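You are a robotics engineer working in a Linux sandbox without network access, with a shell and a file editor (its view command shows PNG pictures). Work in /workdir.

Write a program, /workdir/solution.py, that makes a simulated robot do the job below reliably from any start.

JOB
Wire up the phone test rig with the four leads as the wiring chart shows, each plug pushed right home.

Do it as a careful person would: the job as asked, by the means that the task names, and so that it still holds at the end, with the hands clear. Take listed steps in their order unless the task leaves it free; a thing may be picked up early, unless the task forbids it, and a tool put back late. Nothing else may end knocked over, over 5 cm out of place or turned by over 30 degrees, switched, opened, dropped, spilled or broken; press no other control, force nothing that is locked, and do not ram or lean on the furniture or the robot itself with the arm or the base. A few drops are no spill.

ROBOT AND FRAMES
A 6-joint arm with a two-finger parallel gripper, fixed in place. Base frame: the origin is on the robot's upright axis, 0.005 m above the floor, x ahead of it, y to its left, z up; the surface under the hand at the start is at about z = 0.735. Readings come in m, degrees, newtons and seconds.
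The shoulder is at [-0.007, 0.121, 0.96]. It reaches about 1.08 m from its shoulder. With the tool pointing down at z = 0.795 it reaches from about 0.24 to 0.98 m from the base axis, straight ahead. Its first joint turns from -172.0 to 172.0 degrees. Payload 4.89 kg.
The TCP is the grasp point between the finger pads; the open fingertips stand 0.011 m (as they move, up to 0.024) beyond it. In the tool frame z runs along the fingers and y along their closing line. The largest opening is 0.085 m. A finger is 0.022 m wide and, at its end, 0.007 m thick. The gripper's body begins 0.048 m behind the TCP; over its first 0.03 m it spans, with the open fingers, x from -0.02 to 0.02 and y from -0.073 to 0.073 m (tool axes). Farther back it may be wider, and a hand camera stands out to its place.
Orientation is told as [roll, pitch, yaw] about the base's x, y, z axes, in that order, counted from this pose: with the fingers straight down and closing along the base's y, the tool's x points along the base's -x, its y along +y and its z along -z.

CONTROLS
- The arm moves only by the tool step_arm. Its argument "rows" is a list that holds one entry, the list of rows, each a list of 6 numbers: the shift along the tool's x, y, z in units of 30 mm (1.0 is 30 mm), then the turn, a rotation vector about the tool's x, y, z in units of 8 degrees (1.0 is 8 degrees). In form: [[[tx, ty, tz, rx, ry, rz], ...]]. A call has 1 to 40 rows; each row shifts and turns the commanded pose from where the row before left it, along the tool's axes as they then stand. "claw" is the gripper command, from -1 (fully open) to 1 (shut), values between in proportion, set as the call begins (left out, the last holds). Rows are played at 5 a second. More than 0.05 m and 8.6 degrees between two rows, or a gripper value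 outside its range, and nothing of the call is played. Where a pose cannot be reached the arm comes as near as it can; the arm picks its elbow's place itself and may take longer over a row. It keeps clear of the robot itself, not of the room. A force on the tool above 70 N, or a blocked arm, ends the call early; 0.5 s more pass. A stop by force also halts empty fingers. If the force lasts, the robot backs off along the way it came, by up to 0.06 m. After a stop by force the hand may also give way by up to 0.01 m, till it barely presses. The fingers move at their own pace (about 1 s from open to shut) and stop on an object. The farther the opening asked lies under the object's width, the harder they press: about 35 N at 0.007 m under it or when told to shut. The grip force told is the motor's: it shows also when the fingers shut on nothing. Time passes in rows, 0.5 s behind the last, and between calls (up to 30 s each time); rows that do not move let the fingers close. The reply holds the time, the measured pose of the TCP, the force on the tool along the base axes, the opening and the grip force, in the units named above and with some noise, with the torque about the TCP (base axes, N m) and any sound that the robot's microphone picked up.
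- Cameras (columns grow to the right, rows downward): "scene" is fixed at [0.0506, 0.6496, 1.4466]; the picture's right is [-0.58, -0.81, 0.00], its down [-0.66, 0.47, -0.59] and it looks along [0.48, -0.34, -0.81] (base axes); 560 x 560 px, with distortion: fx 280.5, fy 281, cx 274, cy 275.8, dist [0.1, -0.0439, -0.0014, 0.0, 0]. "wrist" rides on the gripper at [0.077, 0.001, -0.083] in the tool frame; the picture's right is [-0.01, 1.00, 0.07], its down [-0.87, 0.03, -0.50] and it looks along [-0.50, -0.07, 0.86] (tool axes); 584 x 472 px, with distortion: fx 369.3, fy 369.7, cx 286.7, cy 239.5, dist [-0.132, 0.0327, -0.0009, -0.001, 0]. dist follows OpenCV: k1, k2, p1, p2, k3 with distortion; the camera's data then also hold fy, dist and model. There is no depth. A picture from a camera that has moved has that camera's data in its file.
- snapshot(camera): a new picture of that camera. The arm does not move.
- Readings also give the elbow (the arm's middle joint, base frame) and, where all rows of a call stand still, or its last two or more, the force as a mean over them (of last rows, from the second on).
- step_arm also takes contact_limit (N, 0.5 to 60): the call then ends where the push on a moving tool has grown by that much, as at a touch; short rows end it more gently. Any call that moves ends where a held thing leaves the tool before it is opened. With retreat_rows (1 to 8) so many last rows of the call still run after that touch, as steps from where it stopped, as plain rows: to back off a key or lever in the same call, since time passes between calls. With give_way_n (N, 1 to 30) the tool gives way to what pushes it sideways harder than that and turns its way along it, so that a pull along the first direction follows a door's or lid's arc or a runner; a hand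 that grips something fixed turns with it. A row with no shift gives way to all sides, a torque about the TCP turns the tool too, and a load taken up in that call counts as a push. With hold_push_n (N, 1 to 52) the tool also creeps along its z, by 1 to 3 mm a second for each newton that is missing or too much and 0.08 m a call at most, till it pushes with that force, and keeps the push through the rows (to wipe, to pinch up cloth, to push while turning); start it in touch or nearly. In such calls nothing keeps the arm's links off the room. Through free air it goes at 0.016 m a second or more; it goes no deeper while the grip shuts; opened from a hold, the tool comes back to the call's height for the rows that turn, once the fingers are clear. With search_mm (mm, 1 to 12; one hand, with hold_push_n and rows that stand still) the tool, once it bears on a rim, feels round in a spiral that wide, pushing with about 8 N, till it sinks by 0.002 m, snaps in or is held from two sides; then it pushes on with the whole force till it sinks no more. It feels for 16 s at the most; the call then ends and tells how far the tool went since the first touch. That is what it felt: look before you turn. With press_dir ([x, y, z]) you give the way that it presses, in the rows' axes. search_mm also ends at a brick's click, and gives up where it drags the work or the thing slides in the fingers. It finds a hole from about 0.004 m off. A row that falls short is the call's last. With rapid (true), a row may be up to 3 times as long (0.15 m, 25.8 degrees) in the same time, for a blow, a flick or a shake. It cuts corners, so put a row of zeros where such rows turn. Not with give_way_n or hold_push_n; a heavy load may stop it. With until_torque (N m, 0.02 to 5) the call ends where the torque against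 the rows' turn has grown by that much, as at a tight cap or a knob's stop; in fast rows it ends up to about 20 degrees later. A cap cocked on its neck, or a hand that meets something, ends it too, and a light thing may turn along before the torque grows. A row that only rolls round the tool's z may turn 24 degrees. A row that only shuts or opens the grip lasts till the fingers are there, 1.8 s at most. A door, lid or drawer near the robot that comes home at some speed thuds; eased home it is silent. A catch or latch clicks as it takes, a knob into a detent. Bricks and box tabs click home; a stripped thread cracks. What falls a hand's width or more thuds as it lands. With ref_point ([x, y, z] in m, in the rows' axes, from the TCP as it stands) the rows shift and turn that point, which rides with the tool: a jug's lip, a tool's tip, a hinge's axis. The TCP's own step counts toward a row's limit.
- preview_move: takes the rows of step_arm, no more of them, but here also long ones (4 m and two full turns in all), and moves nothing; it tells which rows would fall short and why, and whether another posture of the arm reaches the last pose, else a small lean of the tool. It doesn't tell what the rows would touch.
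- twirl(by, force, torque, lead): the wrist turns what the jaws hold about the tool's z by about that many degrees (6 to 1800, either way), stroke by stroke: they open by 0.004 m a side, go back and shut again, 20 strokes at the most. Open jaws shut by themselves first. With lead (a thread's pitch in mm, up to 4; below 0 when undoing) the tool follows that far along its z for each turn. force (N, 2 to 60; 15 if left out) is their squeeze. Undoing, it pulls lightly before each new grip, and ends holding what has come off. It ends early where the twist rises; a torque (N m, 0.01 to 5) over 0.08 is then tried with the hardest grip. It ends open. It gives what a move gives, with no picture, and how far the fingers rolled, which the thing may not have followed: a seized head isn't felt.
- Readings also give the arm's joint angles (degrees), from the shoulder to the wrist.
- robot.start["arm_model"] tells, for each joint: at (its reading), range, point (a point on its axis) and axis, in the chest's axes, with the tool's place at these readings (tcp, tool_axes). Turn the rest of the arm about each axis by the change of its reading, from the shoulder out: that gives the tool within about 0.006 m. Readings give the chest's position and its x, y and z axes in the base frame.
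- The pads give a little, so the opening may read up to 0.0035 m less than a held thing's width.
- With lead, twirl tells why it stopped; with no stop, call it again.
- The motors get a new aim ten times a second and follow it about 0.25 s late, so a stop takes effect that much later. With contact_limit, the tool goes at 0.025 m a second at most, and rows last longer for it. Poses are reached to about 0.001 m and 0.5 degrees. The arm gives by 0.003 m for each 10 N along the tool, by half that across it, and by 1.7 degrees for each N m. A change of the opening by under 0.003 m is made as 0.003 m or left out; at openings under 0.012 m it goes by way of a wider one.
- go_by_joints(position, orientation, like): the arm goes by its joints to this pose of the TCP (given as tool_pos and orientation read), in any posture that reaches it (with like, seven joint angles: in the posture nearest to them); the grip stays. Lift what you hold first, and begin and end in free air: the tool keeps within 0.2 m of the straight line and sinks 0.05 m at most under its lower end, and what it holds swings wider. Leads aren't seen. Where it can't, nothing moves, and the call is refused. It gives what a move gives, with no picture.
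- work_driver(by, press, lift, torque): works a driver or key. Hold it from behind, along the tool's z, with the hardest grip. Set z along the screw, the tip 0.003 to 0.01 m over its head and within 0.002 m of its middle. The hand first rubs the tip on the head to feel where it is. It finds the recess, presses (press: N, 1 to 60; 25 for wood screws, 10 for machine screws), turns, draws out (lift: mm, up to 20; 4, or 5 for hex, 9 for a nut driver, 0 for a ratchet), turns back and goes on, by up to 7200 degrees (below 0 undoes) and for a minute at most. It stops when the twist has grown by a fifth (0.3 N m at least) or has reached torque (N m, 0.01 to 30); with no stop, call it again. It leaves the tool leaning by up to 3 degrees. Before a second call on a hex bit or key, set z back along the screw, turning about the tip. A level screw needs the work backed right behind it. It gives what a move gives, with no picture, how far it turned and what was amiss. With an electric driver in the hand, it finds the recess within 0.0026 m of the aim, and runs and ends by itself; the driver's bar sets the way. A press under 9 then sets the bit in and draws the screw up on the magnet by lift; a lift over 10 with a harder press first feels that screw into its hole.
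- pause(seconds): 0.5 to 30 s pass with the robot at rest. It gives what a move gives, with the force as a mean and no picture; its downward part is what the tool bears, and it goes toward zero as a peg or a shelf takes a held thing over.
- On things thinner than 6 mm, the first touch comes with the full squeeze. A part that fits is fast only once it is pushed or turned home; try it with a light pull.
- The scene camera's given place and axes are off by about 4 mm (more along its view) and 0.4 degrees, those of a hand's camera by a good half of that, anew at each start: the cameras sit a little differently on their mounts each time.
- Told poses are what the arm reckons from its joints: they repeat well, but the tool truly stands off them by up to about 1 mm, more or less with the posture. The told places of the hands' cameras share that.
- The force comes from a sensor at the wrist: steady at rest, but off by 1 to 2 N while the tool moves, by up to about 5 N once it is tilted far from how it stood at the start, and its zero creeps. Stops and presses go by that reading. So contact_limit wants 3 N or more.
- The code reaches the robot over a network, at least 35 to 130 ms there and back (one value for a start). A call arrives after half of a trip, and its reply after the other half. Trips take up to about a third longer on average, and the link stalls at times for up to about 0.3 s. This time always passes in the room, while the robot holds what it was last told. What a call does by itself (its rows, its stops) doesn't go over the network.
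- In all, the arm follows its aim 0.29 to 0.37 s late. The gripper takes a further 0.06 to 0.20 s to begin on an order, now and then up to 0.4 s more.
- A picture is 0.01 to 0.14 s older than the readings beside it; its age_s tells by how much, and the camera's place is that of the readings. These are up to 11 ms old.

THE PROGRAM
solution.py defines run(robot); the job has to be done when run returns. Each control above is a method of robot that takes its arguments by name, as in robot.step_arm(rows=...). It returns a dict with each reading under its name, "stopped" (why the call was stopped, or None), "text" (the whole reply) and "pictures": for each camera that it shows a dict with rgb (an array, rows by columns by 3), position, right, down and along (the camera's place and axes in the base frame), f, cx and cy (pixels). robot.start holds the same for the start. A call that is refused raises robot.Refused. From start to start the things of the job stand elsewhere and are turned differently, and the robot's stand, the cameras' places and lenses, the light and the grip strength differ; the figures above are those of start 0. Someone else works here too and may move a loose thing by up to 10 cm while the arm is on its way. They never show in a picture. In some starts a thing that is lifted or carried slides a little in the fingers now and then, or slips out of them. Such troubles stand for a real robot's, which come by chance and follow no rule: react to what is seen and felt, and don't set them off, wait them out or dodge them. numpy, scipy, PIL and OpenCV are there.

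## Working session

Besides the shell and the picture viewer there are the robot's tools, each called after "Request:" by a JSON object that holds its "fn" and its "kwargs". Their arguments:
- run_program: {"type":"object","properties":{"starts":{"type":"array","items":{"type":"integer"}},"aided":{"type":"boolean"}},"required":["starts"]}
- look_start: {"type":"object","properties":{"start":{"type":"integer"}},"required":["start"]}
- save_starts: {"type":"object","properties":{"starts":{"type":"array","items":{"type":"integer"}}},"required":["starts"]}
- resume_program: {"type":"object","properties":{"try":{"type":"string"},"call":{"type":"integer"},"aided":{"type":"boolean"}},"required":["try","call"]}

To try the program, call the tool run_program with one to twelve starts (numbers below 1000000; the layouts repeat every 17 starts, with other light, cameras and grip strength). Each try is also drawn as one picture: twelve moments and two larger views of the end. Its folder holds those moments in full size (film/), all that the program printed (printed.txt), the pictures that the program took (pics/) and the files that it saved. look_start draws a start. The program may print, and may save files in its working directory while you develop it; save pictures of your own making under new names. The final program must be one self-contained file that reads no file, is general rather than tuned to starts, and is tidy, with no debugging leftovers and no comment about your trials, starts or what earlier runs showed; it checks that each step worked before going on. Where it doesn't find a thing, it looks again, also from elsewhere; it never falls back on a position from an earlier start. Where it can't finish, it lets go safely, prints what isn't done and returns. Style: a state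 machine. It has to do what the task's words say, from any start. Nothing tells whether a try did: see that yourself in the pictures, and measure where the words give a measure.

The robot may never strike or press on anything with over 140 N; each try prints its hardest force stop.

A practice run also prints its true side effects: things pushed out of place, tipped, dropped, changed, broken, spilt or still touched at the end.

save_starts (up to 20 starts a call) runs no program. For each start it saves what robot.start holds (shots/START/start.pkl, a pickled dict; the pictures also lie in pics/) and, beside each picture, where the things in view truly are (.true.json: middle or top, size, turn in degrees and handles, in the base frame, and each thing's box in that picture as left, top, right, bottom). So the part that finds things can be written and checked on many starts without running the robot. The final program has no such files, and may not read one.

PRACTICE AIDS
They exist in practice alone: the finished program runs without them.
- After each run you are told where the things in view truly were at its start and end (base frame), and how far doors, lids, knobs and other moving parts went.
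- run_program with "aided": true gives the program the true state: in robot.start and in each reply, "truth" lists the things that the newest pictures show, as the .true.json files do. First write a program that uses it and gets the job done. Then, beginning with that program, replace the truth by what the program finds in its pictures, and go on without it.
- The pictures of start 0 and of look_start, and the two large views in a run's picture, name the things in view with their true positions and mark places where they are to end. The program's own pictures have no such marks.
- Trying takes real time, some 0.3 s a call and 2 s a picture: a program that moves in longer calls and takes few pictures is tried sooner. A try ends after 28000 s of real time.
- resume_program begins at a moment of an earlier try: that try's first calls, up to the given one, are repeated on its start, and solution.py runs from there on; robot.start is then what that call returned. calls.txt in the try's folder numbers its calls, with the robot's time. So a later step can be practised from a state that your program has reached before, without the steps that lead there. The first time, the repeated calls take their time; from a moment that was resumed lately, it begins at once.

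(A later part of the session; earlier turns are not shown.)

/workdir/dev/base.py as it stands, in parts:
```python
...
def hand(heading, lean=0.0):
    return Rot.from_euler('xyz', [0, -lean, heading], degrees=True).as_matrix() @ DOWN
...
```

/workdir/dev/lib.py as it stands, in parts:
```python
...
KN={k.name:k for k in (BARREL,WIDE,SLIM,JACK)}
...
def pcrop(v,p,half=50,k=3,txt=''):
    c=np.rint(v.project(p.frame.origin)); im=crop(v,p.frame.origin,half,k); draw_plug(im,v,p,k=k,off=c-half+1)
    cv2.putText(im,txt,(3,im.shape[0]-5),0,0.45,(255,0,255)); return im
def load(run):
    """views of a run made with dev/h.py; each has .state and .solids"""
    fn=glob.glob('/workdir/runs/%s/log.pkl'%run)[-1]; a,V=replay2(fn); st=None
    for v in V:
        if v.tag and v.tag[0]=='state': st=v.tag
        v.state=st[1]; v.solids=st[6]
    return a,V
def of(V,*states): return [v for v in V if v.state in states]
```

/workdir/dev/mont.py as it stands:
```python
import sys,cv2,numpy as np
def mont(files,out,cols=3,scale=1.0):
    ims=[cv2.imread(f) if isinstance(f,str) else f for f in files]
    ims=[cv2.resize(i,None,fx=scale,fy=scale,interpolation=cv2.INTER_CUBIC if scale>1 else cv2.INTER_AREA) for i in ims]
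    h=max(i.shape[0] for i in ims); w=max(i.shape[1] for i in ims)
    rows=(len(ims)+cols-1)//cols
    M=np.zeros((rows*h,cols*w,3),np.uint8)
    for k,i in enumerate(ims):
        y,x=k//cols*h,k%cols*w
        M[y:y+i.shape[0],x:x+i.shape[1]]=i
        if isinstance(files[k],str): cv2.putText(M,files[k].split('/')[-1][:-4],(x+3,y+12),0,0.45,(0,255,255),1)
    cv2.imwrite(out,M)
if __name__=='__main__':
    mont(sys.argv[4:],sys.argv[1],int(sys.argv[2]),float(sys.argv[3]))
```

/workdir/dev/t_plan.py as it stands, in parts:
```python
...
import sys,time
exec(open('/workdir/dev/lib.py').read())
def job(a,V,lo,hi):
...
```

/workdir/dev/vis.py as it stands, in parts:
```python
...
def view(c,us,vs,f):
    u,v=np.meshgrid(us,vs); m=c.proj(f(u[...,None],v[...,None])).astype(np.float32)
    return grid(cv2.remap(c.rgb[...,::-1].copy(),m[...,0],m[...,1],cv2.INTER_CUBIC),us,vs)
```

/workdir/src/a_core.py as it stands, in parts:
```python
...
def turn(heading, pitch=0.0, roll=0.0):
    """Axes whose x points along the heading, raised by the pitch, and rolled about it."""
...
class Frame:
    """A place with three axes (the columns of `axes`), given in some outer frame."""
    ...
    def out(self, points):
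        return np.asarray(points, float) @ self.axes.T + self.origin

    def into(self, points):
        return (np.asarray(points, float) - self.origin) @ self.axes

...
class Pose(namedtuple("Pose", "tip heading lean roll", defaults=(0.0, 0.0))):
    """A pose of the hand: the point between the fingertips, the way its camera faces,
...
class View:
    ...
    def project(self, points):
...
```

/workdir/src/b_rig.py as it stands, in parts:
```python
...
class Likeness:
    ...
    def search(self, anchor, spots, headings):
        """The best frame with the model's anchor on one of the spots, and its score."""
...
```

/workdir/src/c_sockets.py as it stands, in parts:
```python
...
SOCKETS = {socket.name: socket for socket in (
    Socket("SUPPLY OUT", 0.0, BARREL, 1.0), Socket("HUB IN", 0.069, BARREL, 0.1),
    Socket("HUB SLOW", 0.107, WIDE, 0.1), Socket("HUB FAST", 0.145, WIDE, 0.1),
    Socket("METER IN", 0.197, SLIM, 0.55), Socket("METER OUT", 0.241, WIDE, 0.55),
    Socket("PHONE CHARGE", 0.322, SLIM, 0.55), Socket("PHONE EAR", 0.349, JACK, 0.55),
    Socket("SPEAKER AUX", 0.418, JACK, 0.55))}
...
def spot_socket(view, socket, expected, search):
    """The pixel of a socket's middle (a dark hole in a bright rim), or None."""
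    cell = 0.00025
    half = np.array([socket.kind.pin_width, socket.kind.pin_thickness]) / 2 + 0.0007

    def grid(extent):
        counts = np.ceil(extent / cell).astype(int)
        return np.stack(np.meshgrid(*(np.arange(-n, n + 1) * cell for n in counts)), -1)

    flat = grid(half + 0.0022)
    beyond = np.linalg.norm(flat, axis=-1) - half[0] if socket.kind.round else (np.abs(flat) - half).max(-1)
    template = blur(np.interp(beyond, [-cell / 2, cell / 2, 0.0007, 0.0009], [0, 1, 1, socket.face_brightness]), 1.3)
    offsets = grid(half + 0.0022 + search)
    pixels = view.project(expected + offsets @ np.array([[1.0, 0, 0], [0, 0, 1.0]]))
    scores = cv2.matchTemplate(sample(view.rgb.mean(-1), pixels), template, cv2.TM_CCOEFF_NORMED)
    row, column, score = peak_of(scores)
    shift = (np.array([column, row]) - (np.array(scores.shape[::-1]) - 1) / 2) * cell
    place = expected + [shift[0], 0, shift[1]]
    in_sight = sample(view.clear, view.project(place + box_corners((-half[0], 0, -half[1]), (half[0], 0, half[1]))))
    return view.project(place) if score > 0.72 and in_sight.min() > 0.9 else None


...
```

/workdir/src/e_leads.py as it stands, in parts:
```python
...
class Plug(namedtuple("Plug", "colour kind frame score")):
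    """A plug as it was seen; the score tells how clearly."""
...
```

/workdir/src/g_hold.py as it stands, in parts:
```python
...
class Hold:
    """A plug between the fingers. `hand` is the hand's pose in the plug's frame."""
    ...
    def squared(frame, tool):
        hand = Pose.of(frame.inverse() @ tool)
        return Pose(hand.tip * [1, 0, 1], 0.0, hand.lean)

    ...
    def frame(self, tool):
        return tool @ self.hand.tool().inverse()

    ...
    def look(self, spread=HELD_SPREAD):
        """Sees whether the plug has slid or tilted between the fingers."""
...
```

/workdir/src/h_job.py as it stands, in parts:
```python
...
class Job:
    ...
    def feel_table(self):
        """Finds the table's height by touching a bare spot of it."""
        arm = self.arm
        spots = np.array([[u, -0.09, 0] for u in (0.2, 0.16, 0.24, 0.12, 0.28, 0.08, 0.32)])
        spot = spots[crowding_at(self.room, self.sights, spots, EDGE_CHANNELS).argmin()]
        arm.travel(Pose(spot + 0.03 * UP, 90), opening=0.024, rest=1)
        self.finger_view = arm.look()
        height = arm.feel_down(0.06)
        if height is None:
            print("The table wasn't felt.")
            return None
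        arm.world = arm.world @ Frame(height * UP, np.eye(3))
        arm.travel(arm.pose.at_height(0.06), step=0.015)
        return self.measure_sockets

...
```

View /workdir/v/a.png

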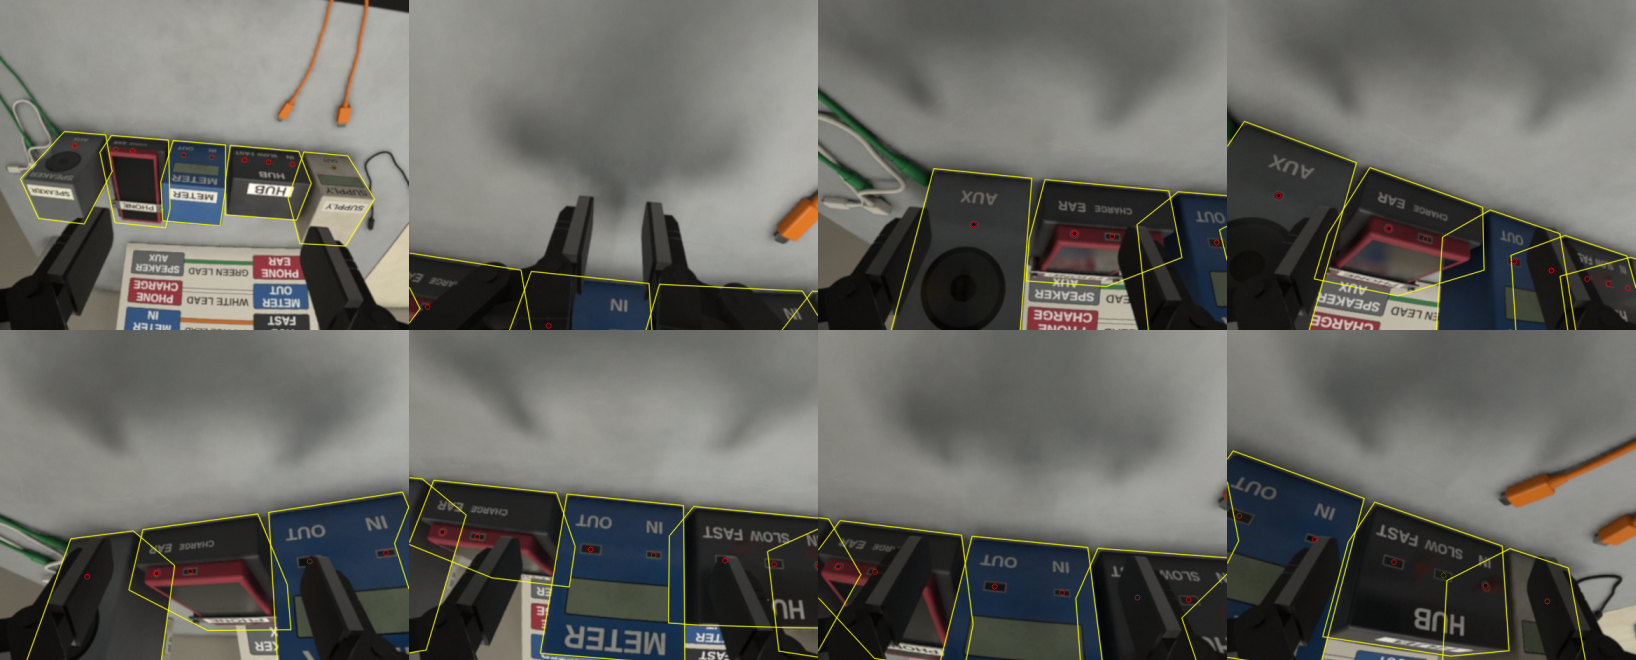

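```bash
cd /workdir
cat > dev/t_held.py <<'EOF'
import sys
exec(open('/workdir/dev/lib.py').read())
import re
ims=[]
for run in sys.argv[2:]:
    a,V=load(run); txt=open('/workdir/runs/%s/out.txt'%run).read()
    for v in of(V,'carry'):
        T=[t for t in v.truth if 'plug' in t['name']]
        if not T: continue
        t=min(T,key=lambda t:np.linalg.norm(a.world.into(t['centre'])-Pose.of(v.tool).tip))
        col,kn=t['name'].split()[:2]; k=KN[kn]
        if not re.search(sys.argv[1],t['name']): continue
        f=Frame(a.world.into(t['centre']),turn(90,t['tilt']-90)); f=f@Frame([-(k.pin_length-.01)/2,0,0],np.eye(3))
        h=Hold.__new__(Hold); h.arm=a; h.colour=col; h.kind=k; h.hand=Hold.squared(f,v.tool); a.look=lambda:v
        t0=h.hand; ag=h.look()
        s='%s %.1f %.1f %.1f a%.2f'%(run[4:],*((h.hand.tip-t0.tip)*1000)[[0,2]],h.hand.lean-t0.lean,ag); print(col,kn,s)
        ims.append(pcrop(v,Plug(col,k,h.frame(v.tool),0),50,4,s))
mont(ims[:8],'/workdir/v/a.png',4,1)
EOF
python3 dev/t_held.py "white slim" 016_start{0,2,3,4,5,6,13} 014_start1; python3 - <<'EOF'
exec(open('/workdir/dev/lib.py').read())
a,V=load('016_start11'); W=of(V,'measure_sockets')[:8]
src=open('/workdir/src/c_sockets.py').read().replace("return view.project(place) if score > 0.72 and in_sight.min() > 0.9 else None","return '%.2f(%.1f,%.1f)'%(score,*(shift*1000)) if in_sight.min() > 0.9 else ''")
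for b in ('1.3','2.2'):
  exec(src.replace('), 1.3)','), %s)'%b))
  for s in SOCKETS.values(): print(b,s.name,*[spot_socket(v,s,np.array([s.u,0,.04]),.004) for v in W if abs(v.frame.origin[0]-s.u)<.16])
EOF
```

```text
white slim start0 -0.3 -0.2 -0.7 a0.80
white slim start2 1.2 0.4 -6.0 a0.79
white slim start3 0.5 0.2 -3.2 a0.76
white slim start4 -0.7 -0.4 -0.9 a0.86
white slim start5 0.6 0.2 -3.4 a0.78
white slim start6 2.1 0.6 -5.7 a0.91
white slim start13 -0.7 -0.4 -2.7 a0.61
white slim start1 -0.1 -0.1 -0.0 a0.89
1.3 SUPPLY OUT 0.98(-0.0,-0.0) 0.98(0.1,-0.1)
1.3 HUB IN 0.77(-0.1,0.2) 0.85(0.0,-0.0) 0.84(0.2,-0.1)
1.3 HUB SLOW  0.90(-0.2,-0.1)  0.90(0.1,0.1) 0.90(0.1,0.0) 
1.3 HUB FAST    0.91(0.2,0.2) 0.90(-0.0,0.0) 
1.3 METER IN 0.89(-0.1,0.1) 0.87(-0.0,-0.1) 0.88(-0.2,0.1)   
1.3 METER OUT 0.69(1.0,0.2)   0.93(0.1,-0.0) 0.94(-0.1,0.1) 0.50(-3.9,0.1)
1.3 PHONE CHARGE  0.71(0.2,-0.0) 0.79(-0.1,0.1)   
1.3 PHONE EAR 0.72(-0.0,0.3) 0.69(0.2,0.0) 0.66(-0.4,0.2) 0.69(-0.4,-0.0) 0.68(-0.5,0.2) 
1.3 SPEAKER AUX 0.90(-0.0,0.2) 0.89(0.1,-0.1)
2.2 SUPPLY OUT 0.99(-0.0,-0.0) 0.99(0.1,-0.1)
2.2 HUB IN 0.84(-0.1,0.2) 0.90(0.0,-0.0) 0.89(0.2,-0.1)
2.2 HUB SLOW  0.95(-0.2,-0.1)  0.95(0.1,0.1) 0.96(0.1,-0.0) 
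2.2 HUB FAST    0.94(0.2,0.2) 0.96(0.0,0.0) 
2.2 METER IN 0.88(-0.1,0.1) 0.87(-0.0,-0.1) 0.89(-0.2,0.1)   
2.2 METER OUT 0.71(1.1,0.2)   0.94(0.1,-0.0) 0.94(-0.1,0.1) 0.51(-3.9,0.1)
2.2 PHONE CHARGE  0.68(0.2,0.0) 0.78(-0.1,0.1)   
2.2 PHONE EAR 0.71(0.0,0.3) 0.67(0.2,0.0) 0.66(-0.4,0.2) 0.68(-0.4,0.0) 0.66(-0.5,0.2) 
2.2 SPEAKER AUX 0.94(-0.0,0.2) 0.92(0.1,-0.1)
```

View /workdir/v/a.png

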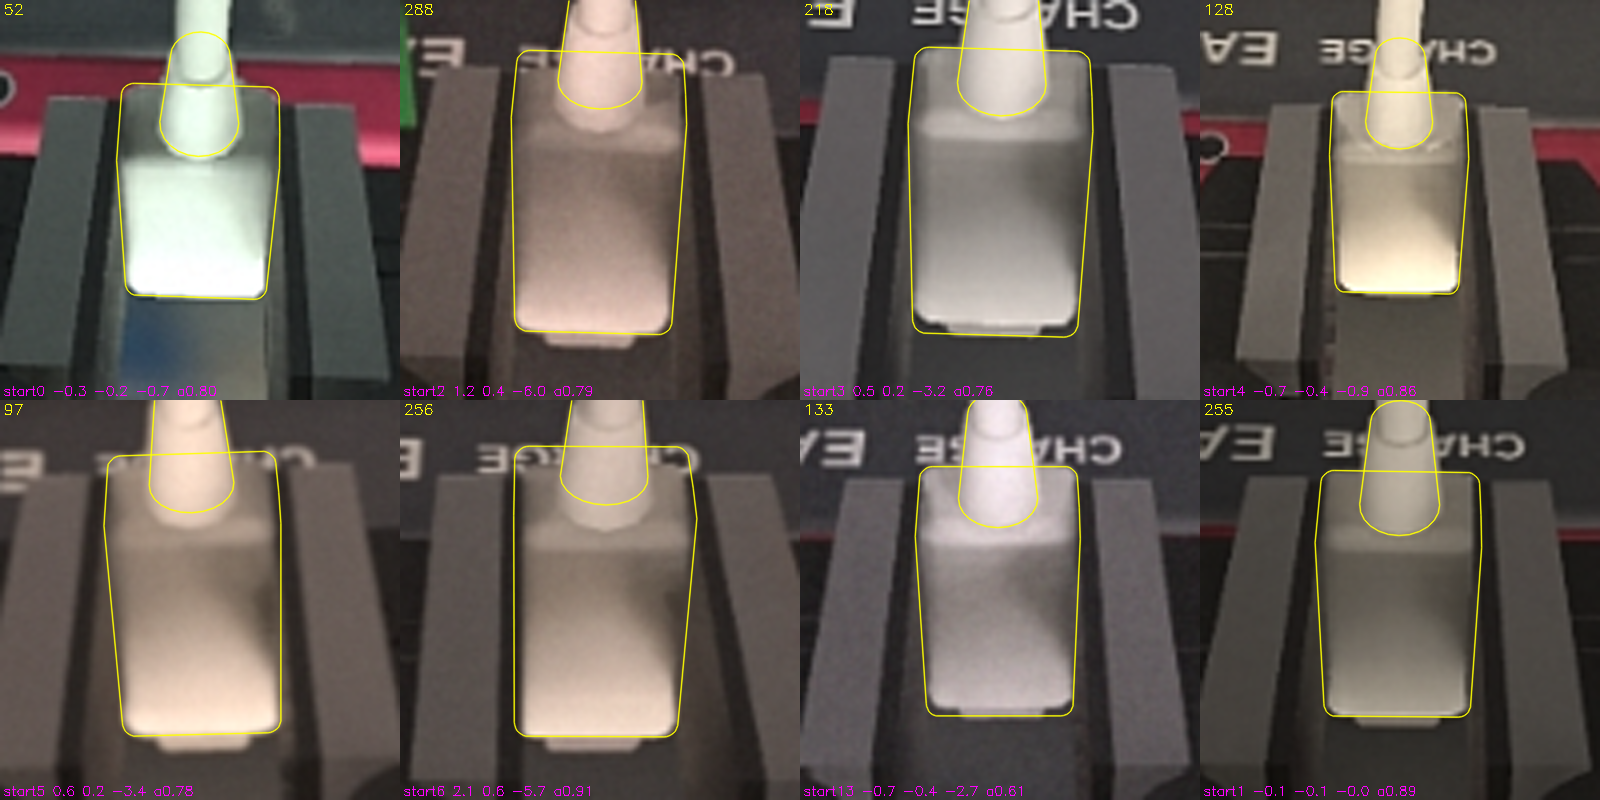

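```bash
cd /workdir && ls && wc -l src/*.py && cat src/a_core.py
```

```text
__pycache__
build.sh
data
dev
pics
runs
shots
solution.py
src
start0
v
  383 src/a_core.py
  124 src/b_rig.py
  105 src/c_sockets.py
  114 src/d_chart.py
  315 src/e_leads.py
  177 src/f_room.py
  104 src/g_hold.py
  436 src/h_job.py
 1758 total
"""Wires up the phone test rig: four leads, eight plugs, each pushed home.

Lengths are in metres and angles in degrees. The rig frame has its origin on the
table under the supply's socket, u along the row of boxes, v into them and w up.
"""
import functools
from collections import namedtuple

import cv2
import numpy as np
from scipy import ndimage, optimize
from scipy.spatial import ConvexHull
from scipy.spatial.transform import Rotation

UP = np.array([0.0, 0.0, 1.0])
FINGERS_DOWN = np.diag([-1.0, 1.0, -1.0])
ROUGH_TABLE_Z = 0.735
FULL_OPENING = 0.085
FINGER_REACH = 0.0243      # nearly shut fingertips beyond the TCP
FINGER_HALF_WIDTH = 0.011
ELBOW_LIMIT = ((20, 40), (-33, -13))      # first joint, and the least second joint that clears the robot's mast
FELL_SHORT = "out of reach, approached as far as the arm can"


# ---------------------------------------------------------------- geometry

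def unit(heading):
    return np.array([np.cos(np.radians(heading)), np.sin(np.radians(heading)), 0.0])


def heading_of(vector):
    return float(np.degrees(np.arctan2(vector[1], vector[0])))


def wrap(angle):
    return (angle + 180.0) % 360.0 - 180.0


def turn(heading, pitch=0.0, roll=0.0):
    """Axes whose x points along the heading, raised by the pitch, and rolled about it."""
    ch, cp, cr = np.cos(np.radians([heading, pitch, roll]))
    sh, sp, sr = np.sin(np.radians([heading, pitch, roll]))
    return np.array([[ch * cp, -sh * cr - ch * sp * sr, sh * sr - ch * sp * cr],
                     [sh * cp, ch * cr - sh * sp * sr, -ch * sr - sh * sp * cr],
                     [sp, cp * sr, cp * cr]])


def box_corners(low, high):
    return np.array([[x, y, z] for x in (low[0], high[0])
                     for y in (low[1], high[1]) for z in (low[2], high[2])], float)


def nearest_to_rays(origins, directions):
    """The point nearest to all the rays, and its distance from each."""
    directions = directions / np.linalg.norm(directions, axis=1, keepdims=True)
    across = np.eye(3) - directions[:, :, None] * directions[:, None, :]
    point = np.linalg.lstsq(across.sum(0), np.einsum("nij,nj->i", across, origins), rcond=None)[0]
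    return point, np.linalg.norm(np.einsum("nij,nj->ni", across, point - origins), axis=1)


class Frame:
    """A place with three axes (the columns of `axes`), given in some outer frame."""

    def __init__(self, origin, axes):
        self.origin = np.array(origin, float)
        self.axes = np.array(axes, float)

    def out(self, points):
        return np.asarray(points, float) @ self.axes.T + self.origin

    def into(self, points):
        return (np.asarray(points, float) - self.origin) @ self.axes

    def inverse(self):
        return Frame(-self.origin @ self.axes, self.axes.T)

    def __matmul__(self, inner):
        return Frame(self.out(inner.origin), self.axes @ inner.axes)

    @property
    def heading(self):
        return heading_of(self.axes[:, 0])

    @property
    def pitch(self):
        return float(np.degrees(np.arcsin(np.clip(self.axes[2, 0], -1, 1))))

    @property
    def roll(self):
        return float(np.degrees(np.arctan2(self.axes[2, 1], self.axes[2, 2])))


class Pose(namedtuple("Pose", "tip heading lean roll", defaults=(0.0, 0.0))):
    """A pose of the hand: the point between the fingertips, the way its camera faces,
    and how far the fingers lean that way from straight down."""

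    def tool(self):
        axes = turn(self.heading, self.lean, self.roll) @ FINGERS_DOWN
        return Frame(np.asarray(self.tip) - FINGER_REACH * axes[:, 2], axes)

    @staticmethod
    def of(tool):
        upright = Frame(tool.origin, tool.axes @ FINGERS_DOWN)
        return Pose(tool.out([0, 0, FINGER_REACH]), upright.heading, upright.pitch, upright.roll)

    def shifted(self, by):
        return self._replace(tip=np.asarray(self.tip) + by)

    def at_height(self, height):
        return self._replace(tip=np.array([self.tip[0], self.tip[1], height]))


# ---------------------------------------------------------------- pictures

class View:
    """A picture with its lens and its camera's frame (x right, y down, z along)."""

    def __init__(self, picture):
        self.rgb = np.asarray(picture["rgb"])
        left, _, right = np.linalg.svd(np.array([picture[k] for k in ("right", "down", "along")], float).T)
        self.told = self.frame = Frame(picture["position"], left @ right)
        self.lens = np.array([[picture["f"], 0, picture["cx"]],
                              [0, picture.get("fy", picture["f"]), picture["cy"]], [0, 0, 1.0]])
        self.distortion = np.array(picture.get("dist", np.zeros(5)), float)
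        self.clear = np.ones(self.rgb.shape[:2], np.uint8)      # 0 where the gripper is in the way
        self.tool = self.opening = None

    def project(self, points):
        local = self.frame.into(points)
        depth = np.maximum(local[..., 2], 1e-3)
        x, y = local[..., 0] / depth, local[..., 1] / depth
        k1, k2, p1, p2, k3 = self.distortion
        r2 = np.minimum(x * x + y * y, 2.0)
        gain = 1 + r2 * (k1 + r2 * (k2 + r2 * k3))
        a, b = np.clip(x, -2, 2), np.clip(y, -2, 2)
        bent = np.stack([x * gain + 2 * p1 * a * b + p2 * (r2 + 2 * a * a),
                         y * gain + 2 * p2 * a * b + p1 * (r2 + 2 * b * b)], -1)
        return np.clip(bent * self.lens[[0, 1], [0, 1]] + self.lens[:2, 2], -9000, 9000)

    def rays(self, pixels):
        pixels = np.asarray(pixels, float)
        flat = cv2.undistortPointsIter(pixels.reshape(-1, 1, 2), self.lens, self.distortion,
                                       None, None, (3, 20, 1e-8)).reshape(-1, 2)
        return (np.c_[flat, np.ones(len(flat))] @ self.frame.axes.T).reshape(pixels.shape[:-1] + (3,))

    def at_height(self, pixels, height):
        rays = self.rays(pixels)
        return self.frame.origin + rays * ((height - self.frame.origin[2]) / rays[..., 2:])

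    def silhouette(self, solids, margin=0):
        """A mask of the picture where the convex solids (sets of points) show."""
        mask = np.zeros(self.rgb.shape[:2], np.uint8)
        for solid in solids:
            if self.frame.into(solid)[:, 2].max() > 0.01:
                cv2.fillConvexPoly(mask, cv2.convexHull(np.rint(self.project(solid)).astype(np.int32)), 1)
        return grow(mask, margin)


def disc(radius):
    return cv2.getStructuringElement(cv2.MORPH_ELLIPSE, (2 * radius + 1, 2 * radius + 1))


def grow(mask, radius):
    return cv2.dilate(mask.astype(np.uint8), disc(radius)) > 0


def blur(image, sigma):
    return cv2.GaussianBlur(image.astype(np.float32), (0, 0), sigma)


def sample(image, pixels, outside=0.0):
    """The image's values at pixels (any shape, then column and row), interpolated."""
    pixels = np.asarray(pixels, np.float32)
    count = pixels.size // 2
    padded = np.zeros(((count // 1024 + 1) * 1024, 2), np.float32)
    padded[:count] = pixels.reshape(-1, 2)
    values = cv2.remap(np.asarray(image, np.float32), padded.reshape(-1, 1024, 2), None,
                       cv2.INTER_LINEAR, borderValue=(outside,) * 3)
    return values.reshape((-1,) + image.shape[2:])[:count].reshape(pixels.shape[:-1] + image.shape[2:])


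def tones(rgb):
    """Log brightness, red against green and yellow against blue: light only shifts them."""
    mix = np.array([[1 / 3, 1.0, 0.5], [1 / 3, -1.0, 0.5], [1 / 3, 0.0, -1.0]], np.float32)
    return np.log(np.asarray(rgb, np.float32) + 12.0) @ mix


# ---------------------------------------------------------------- the robot

def gripper_solids(opening):
    """Convex pieces of the fingers, their links and the palm, in the tool frame."""
    def link(half_width, *corners):
        return np.array([[x, y, z] for x in (-half_width, half_width) for y, z in corners])

    pad = opening / 2
    swing = np.arcsin((pad - 0.0057) / 0.0575)
    knuckle = -0.0775 + 0.0575 * np.cos(swing)
    end = knuckle + 0.0445
    crank_y = 0.0306 + 0.0318 * np.cos(0.57 - swing)
    crank_z = -0.0835 + 0.0318 * np.sin(0.57 - swing)
    side = [link(0.011, (pad, end), (pad + 0.0075, end), (pad, end - 0.038), (pad + 0.0075, end - 0.038)),
            link(0.008, (pad, end - 0.004), (pad + 0.012, end - 0.004), (pad, knuckle), (pad + 0.017, knuckle)),
            link(0.0135, (pad + 0.001, knuckle + 0.008), (pad + 0.016, knuckle + 0.008),
                 (pad + 0.032, knuckle - 0.002), (pad + 0.03, knuckle - 0.013), (pad + 0.001, knuckle - 0.006)),
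            link(0.0135, (pad + 0.018, knuckle - 0.009), (pad + 0.032, knuckle - 0.002),
                 (crank_y + 0.008, crank_z + 0.003), (crank_y + 0.004, crank_z - 0.008), (crank_y - 0.009, crank_z)),
            link(0.0195, (pad + 0.001, knuckle + 0.005), (pad + 0.014, knuckle + 0.005),
                 (0.006, -0.078), (0.021, -0.082)),
            link(0.011, (crank_y, crank_z + 0.007), (crank_y, crank_z - 0.008), (0.025, -0.072), (0.03, -0.093))]
    palm = np.vstack([link(0.02, (-0.02, -0.062), (0.02, -0.062)), link(0.031, (-0.04, -0.075), (0.04, -0.075)),
                      link(0.038, (-0.043, -0.12), (0.043, -0.12))])
    return side + [piece * [1, -1, 1] for piece in side] + [palm]


class Stopped(Exception):
    """A move through free air ended early."""


class Arm:
    """Moves the hand and takes its pictures. Poses are given in the frame `world`."""

    def __init__(self, robot):
        self.robot = robot
        self.reply = robot.start
        self.world = Frame(np.zeros(3), np.eye(3))
        self.aim = self.measured()
        self.mount_error = Frame(np.zeros(3), np.eye(3))
        self.mount = self.aim.inverse() @ View(robot.start["pictures"]["wrist"]).frame
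        model = robot.start["arm_model"]
        joints = np.array(model["point"]) + robot.start["chest position"]
        across, outward = np.array(model["axis"][1]), -np.array(model["axis"][5])
        in_plane = joints - np.outer((joints - joints[0]) @ across, across)
        wrist = joints[5] + outward * ((joints[6] - joints[5]) @ outward)
        self.shoulder = in_plane[1]
        self.side_offset = (wrist - joints[0]) @ across
        self.upper_arm = np.linalg.norm(in_plane[3] - in_plane[1])
        self.forearm = np.linalg.norm(in_plane[4] - in_plane[3])
        self.wrist_link = np.linalg.norm(wrist - joints[5])
        self.hand_length = np.linalg.norm(np.array(model["tcp"]) + robot.start["chest position"] - wrist)

    def measured(self):
        axes = Rotation.from_euler("xyz", self.reply["orientation"], degrees=True).as_matrix()
        return Frame(self.reply["tool_pos"], axes @ FINGERS_DOWN)

    @property
    def tool(self):
        return self.world.inverse() @ self.measured()

    @property
    def pose(self):
        return Pose.of(self.world.inverse() @ self.aim)

    @property
    def force(self):
        return np.array(self.reply.get("mean force", self.reply["force"])) @ self.world.axes

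    @property
    def gap(self):
        return self.reply["gripper_width"]

    def outward(self, point):
        """The heading from the shoulder to a point."""
        return heading_of(np.asarray(point) - self.world.into(self.shoulder))

    def posture(self, pose):
        """The arm's spare reach at a pose, the last joint's angle and points on the wrist's links."""
        tool = pose.tool()
        along = tool.axes[:, 2]
        shoulder = self.world.into(self.shoulder)
        wrist = tool.origin - self.hand_length * along
        radius = max(np.linalg.norm((wrist - shoulder)[:2]), self.side_offset)
        across = unit(heading_of(wrist - shoulder) - np.degrees(np.arcsin(self.side_offset / radius)) + 90)
        outward = np.cross(along, across)
        outward /= np.linalg.norm(outward)
        bend = wrist - self.wrist_link * outward
        forearm_end = bend - self.side_offset * across
        span = np.linalg.norm(forearm_end - shoulder)
        twist = np.degrees(np.arctan2(tool.axes[:, 1] @ outward, -tool.axes[:, 0] @ outward))
        fold = np.clip((self.upper_arm ** 2 + span ** 2 - self.forearm ** 2) / (2 * self.upper_arm * span), -1, 1)
        shoulder_angle = np.degrees(np.arccos((forearm_end - shoulder)[2] / span) - np.arccos(fold))
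        elbow_room = shoulder_angle - np.interp(wrap(heading_of(across) - 90 + self.world.heading), *ELBOW_LIMIT)
        spare = min(self.upper_arm + self.forearm - 0.006 - span, span - 0.17, radius - 0.25, 0.007 * elbow_room)
        links = np.array([wrist + 0.11 * along, wrist + 0.055 * along, wrist, (wrist + bend) / 2, bend,
                          (bend + forearm_end) / 2, forearm_end])
        return spare, twist, links

    def reaches(self, pose):
        spare, twist, _ = self.posture(pose)
        return spare > 0 and abs(twist) < 168

    def within_reach(self, pose):
        """The pose, drawn level towards the middle of the arm's range as far as it needs."""
        for _ in range(60):
            if self.posture(pose)[0] > 0:
                break
            step = 0.005 * unit(self.outward(pose.tip))
            pose = max(pose.shifted(step), pose.shifted(-step), key=lambda nearby: self.posture(nearby)[0])
        return pose

    def between(self, start, goal, step, swing=7.5):
        """Poses from one pose to the next, turning the way round that the last joint allows."""
        first = self.outward(start.tip) - 11
        last = first + wrap(self.outward(goal.tip) - 11 - first)
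        begin = np.array([*start.tip, first + wrap(start.heading - first), start.lean, start.roll])
        change = np.array([*goal.tip, last + wrap(goal.heading - last), goal.lean, goal.roll]) - begin
        count = int(np.ceil(max(np.linalg.norm(change[:3]) / step - 1e-6,
                                np.hypot(abs(change[3]) + abs(change[5]), change[4]) / swing, 1)))
        states = begin + change * np.arange(1, count + 1)[:, None] / count
        return [Pose(state[:3], *state[3:]) for state in states]

    def way(self, *goals, step=0.035):
        """Poses along a way through the goals, bent where it would leave the arm's range."""
        poses = [self.pose]
        for goal in goals:
            poses += self.between(poses[-1], self.within_reach(goal), step)
        return [self.within_reach(pose) for pose in poses[1:]]

    def travel(self, *goals, step=0.035, **options):
        """Goes through free air; raises Stopped if something ends the move early."""
        if not self.move(*self.way(*goals, step=step), **options):
            raise Stopped(self.reply["stopped"] or FELL_SHORT)
        self.trim_aim()

    def move(self, *goals, step=0.04, rest=0, opening=None, **options):
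        """Goes straight through the poses; returns False if the move was stopped on the way."""
        if opening is not None:
            options["claw"] = float(1 - 2 * opening / FULL_OPENING)
        poses = [self.pose]
        for goal in goals:
            poses += self.between(poses[-1], goal, step)
        aims = [self.world @ pose.tool() for pose in poses + poses[-1:] * rest]
        for first in range(0, len(aims) - 1, 40):
            batch = aims[first:first + 41]
            steps = [before.inverse() @ after for before, after in zip(batch, batch[1:])]
            rows = [(np.r_[s.origin / 0.03, Rotation.from_matrix(s.axes).as_rotvec(degrees=True) / 8]).tolist()
                    for s in steps]
            self.reply = self.robot.step_arm(rows=[rows], **options)
            self.aim = batch[-1]
            if self.reply["stopped"] or FELL_SHORT in self.reply:
                self.aim = self.measured()
                return False
        return True

    def trim_aim(self):
        """The reckoned aim drifts from the robot's: in free air, this draws it back to the readings."""
        error = self.aim.inverse() @ self.measured()
        part_turn = Rotation.from_rotvec(0.3 * Rotation.from_matrix(error.axes).as_rotvec())
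        self.aim = self.aim @ Frame(0.4 * error.origin, part_turn.as_matrix())

    def grip(self, opening):
        self.move(rest=1, opening=opening)

    def lowest_point(self):
        return self.tool.out(np.vstack(gripper_solids(self.gap)))[:, 2].min()

    def feel_down(self, depth):
        """Lowers the fingers till they touch; returns the height of what they touch, or None."""
        if self.move(self.pose.shifted(-depth * UP), step=0.0012, contact_limit=4):
            return None
        self.move(self.pose.shifted(-0.001 * UP), rest=1)
        return self.lowest_point()

    def look(self):
        return self.wrist_view(self.robot.snapshot(camera="wrist")["pictures"]["wrist"])

    def wrist_view(self, picture):
        view = self.place(View(picture))
        view.opening = self.gap
        view.clear = ~view.silhouette([view.tool.out(solid) for solid in gripper_solids(self.gap)], 9)
        return view

    def place(self, view):
        """Sets a view of the hand's camera into the frame `world`."""
        told = self.world.inverse() @ view.told
        view.tool, view.frame = told @ self.mount.inverse(), told @ self.mount_error
        return view

    def scene_view(self, picture=None):
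        view = View(picture or self.robot.snapshot(camera="scene")["pictures"]["scene"])
        view.frame = self.world.inverse() @ view.told
        return view
```

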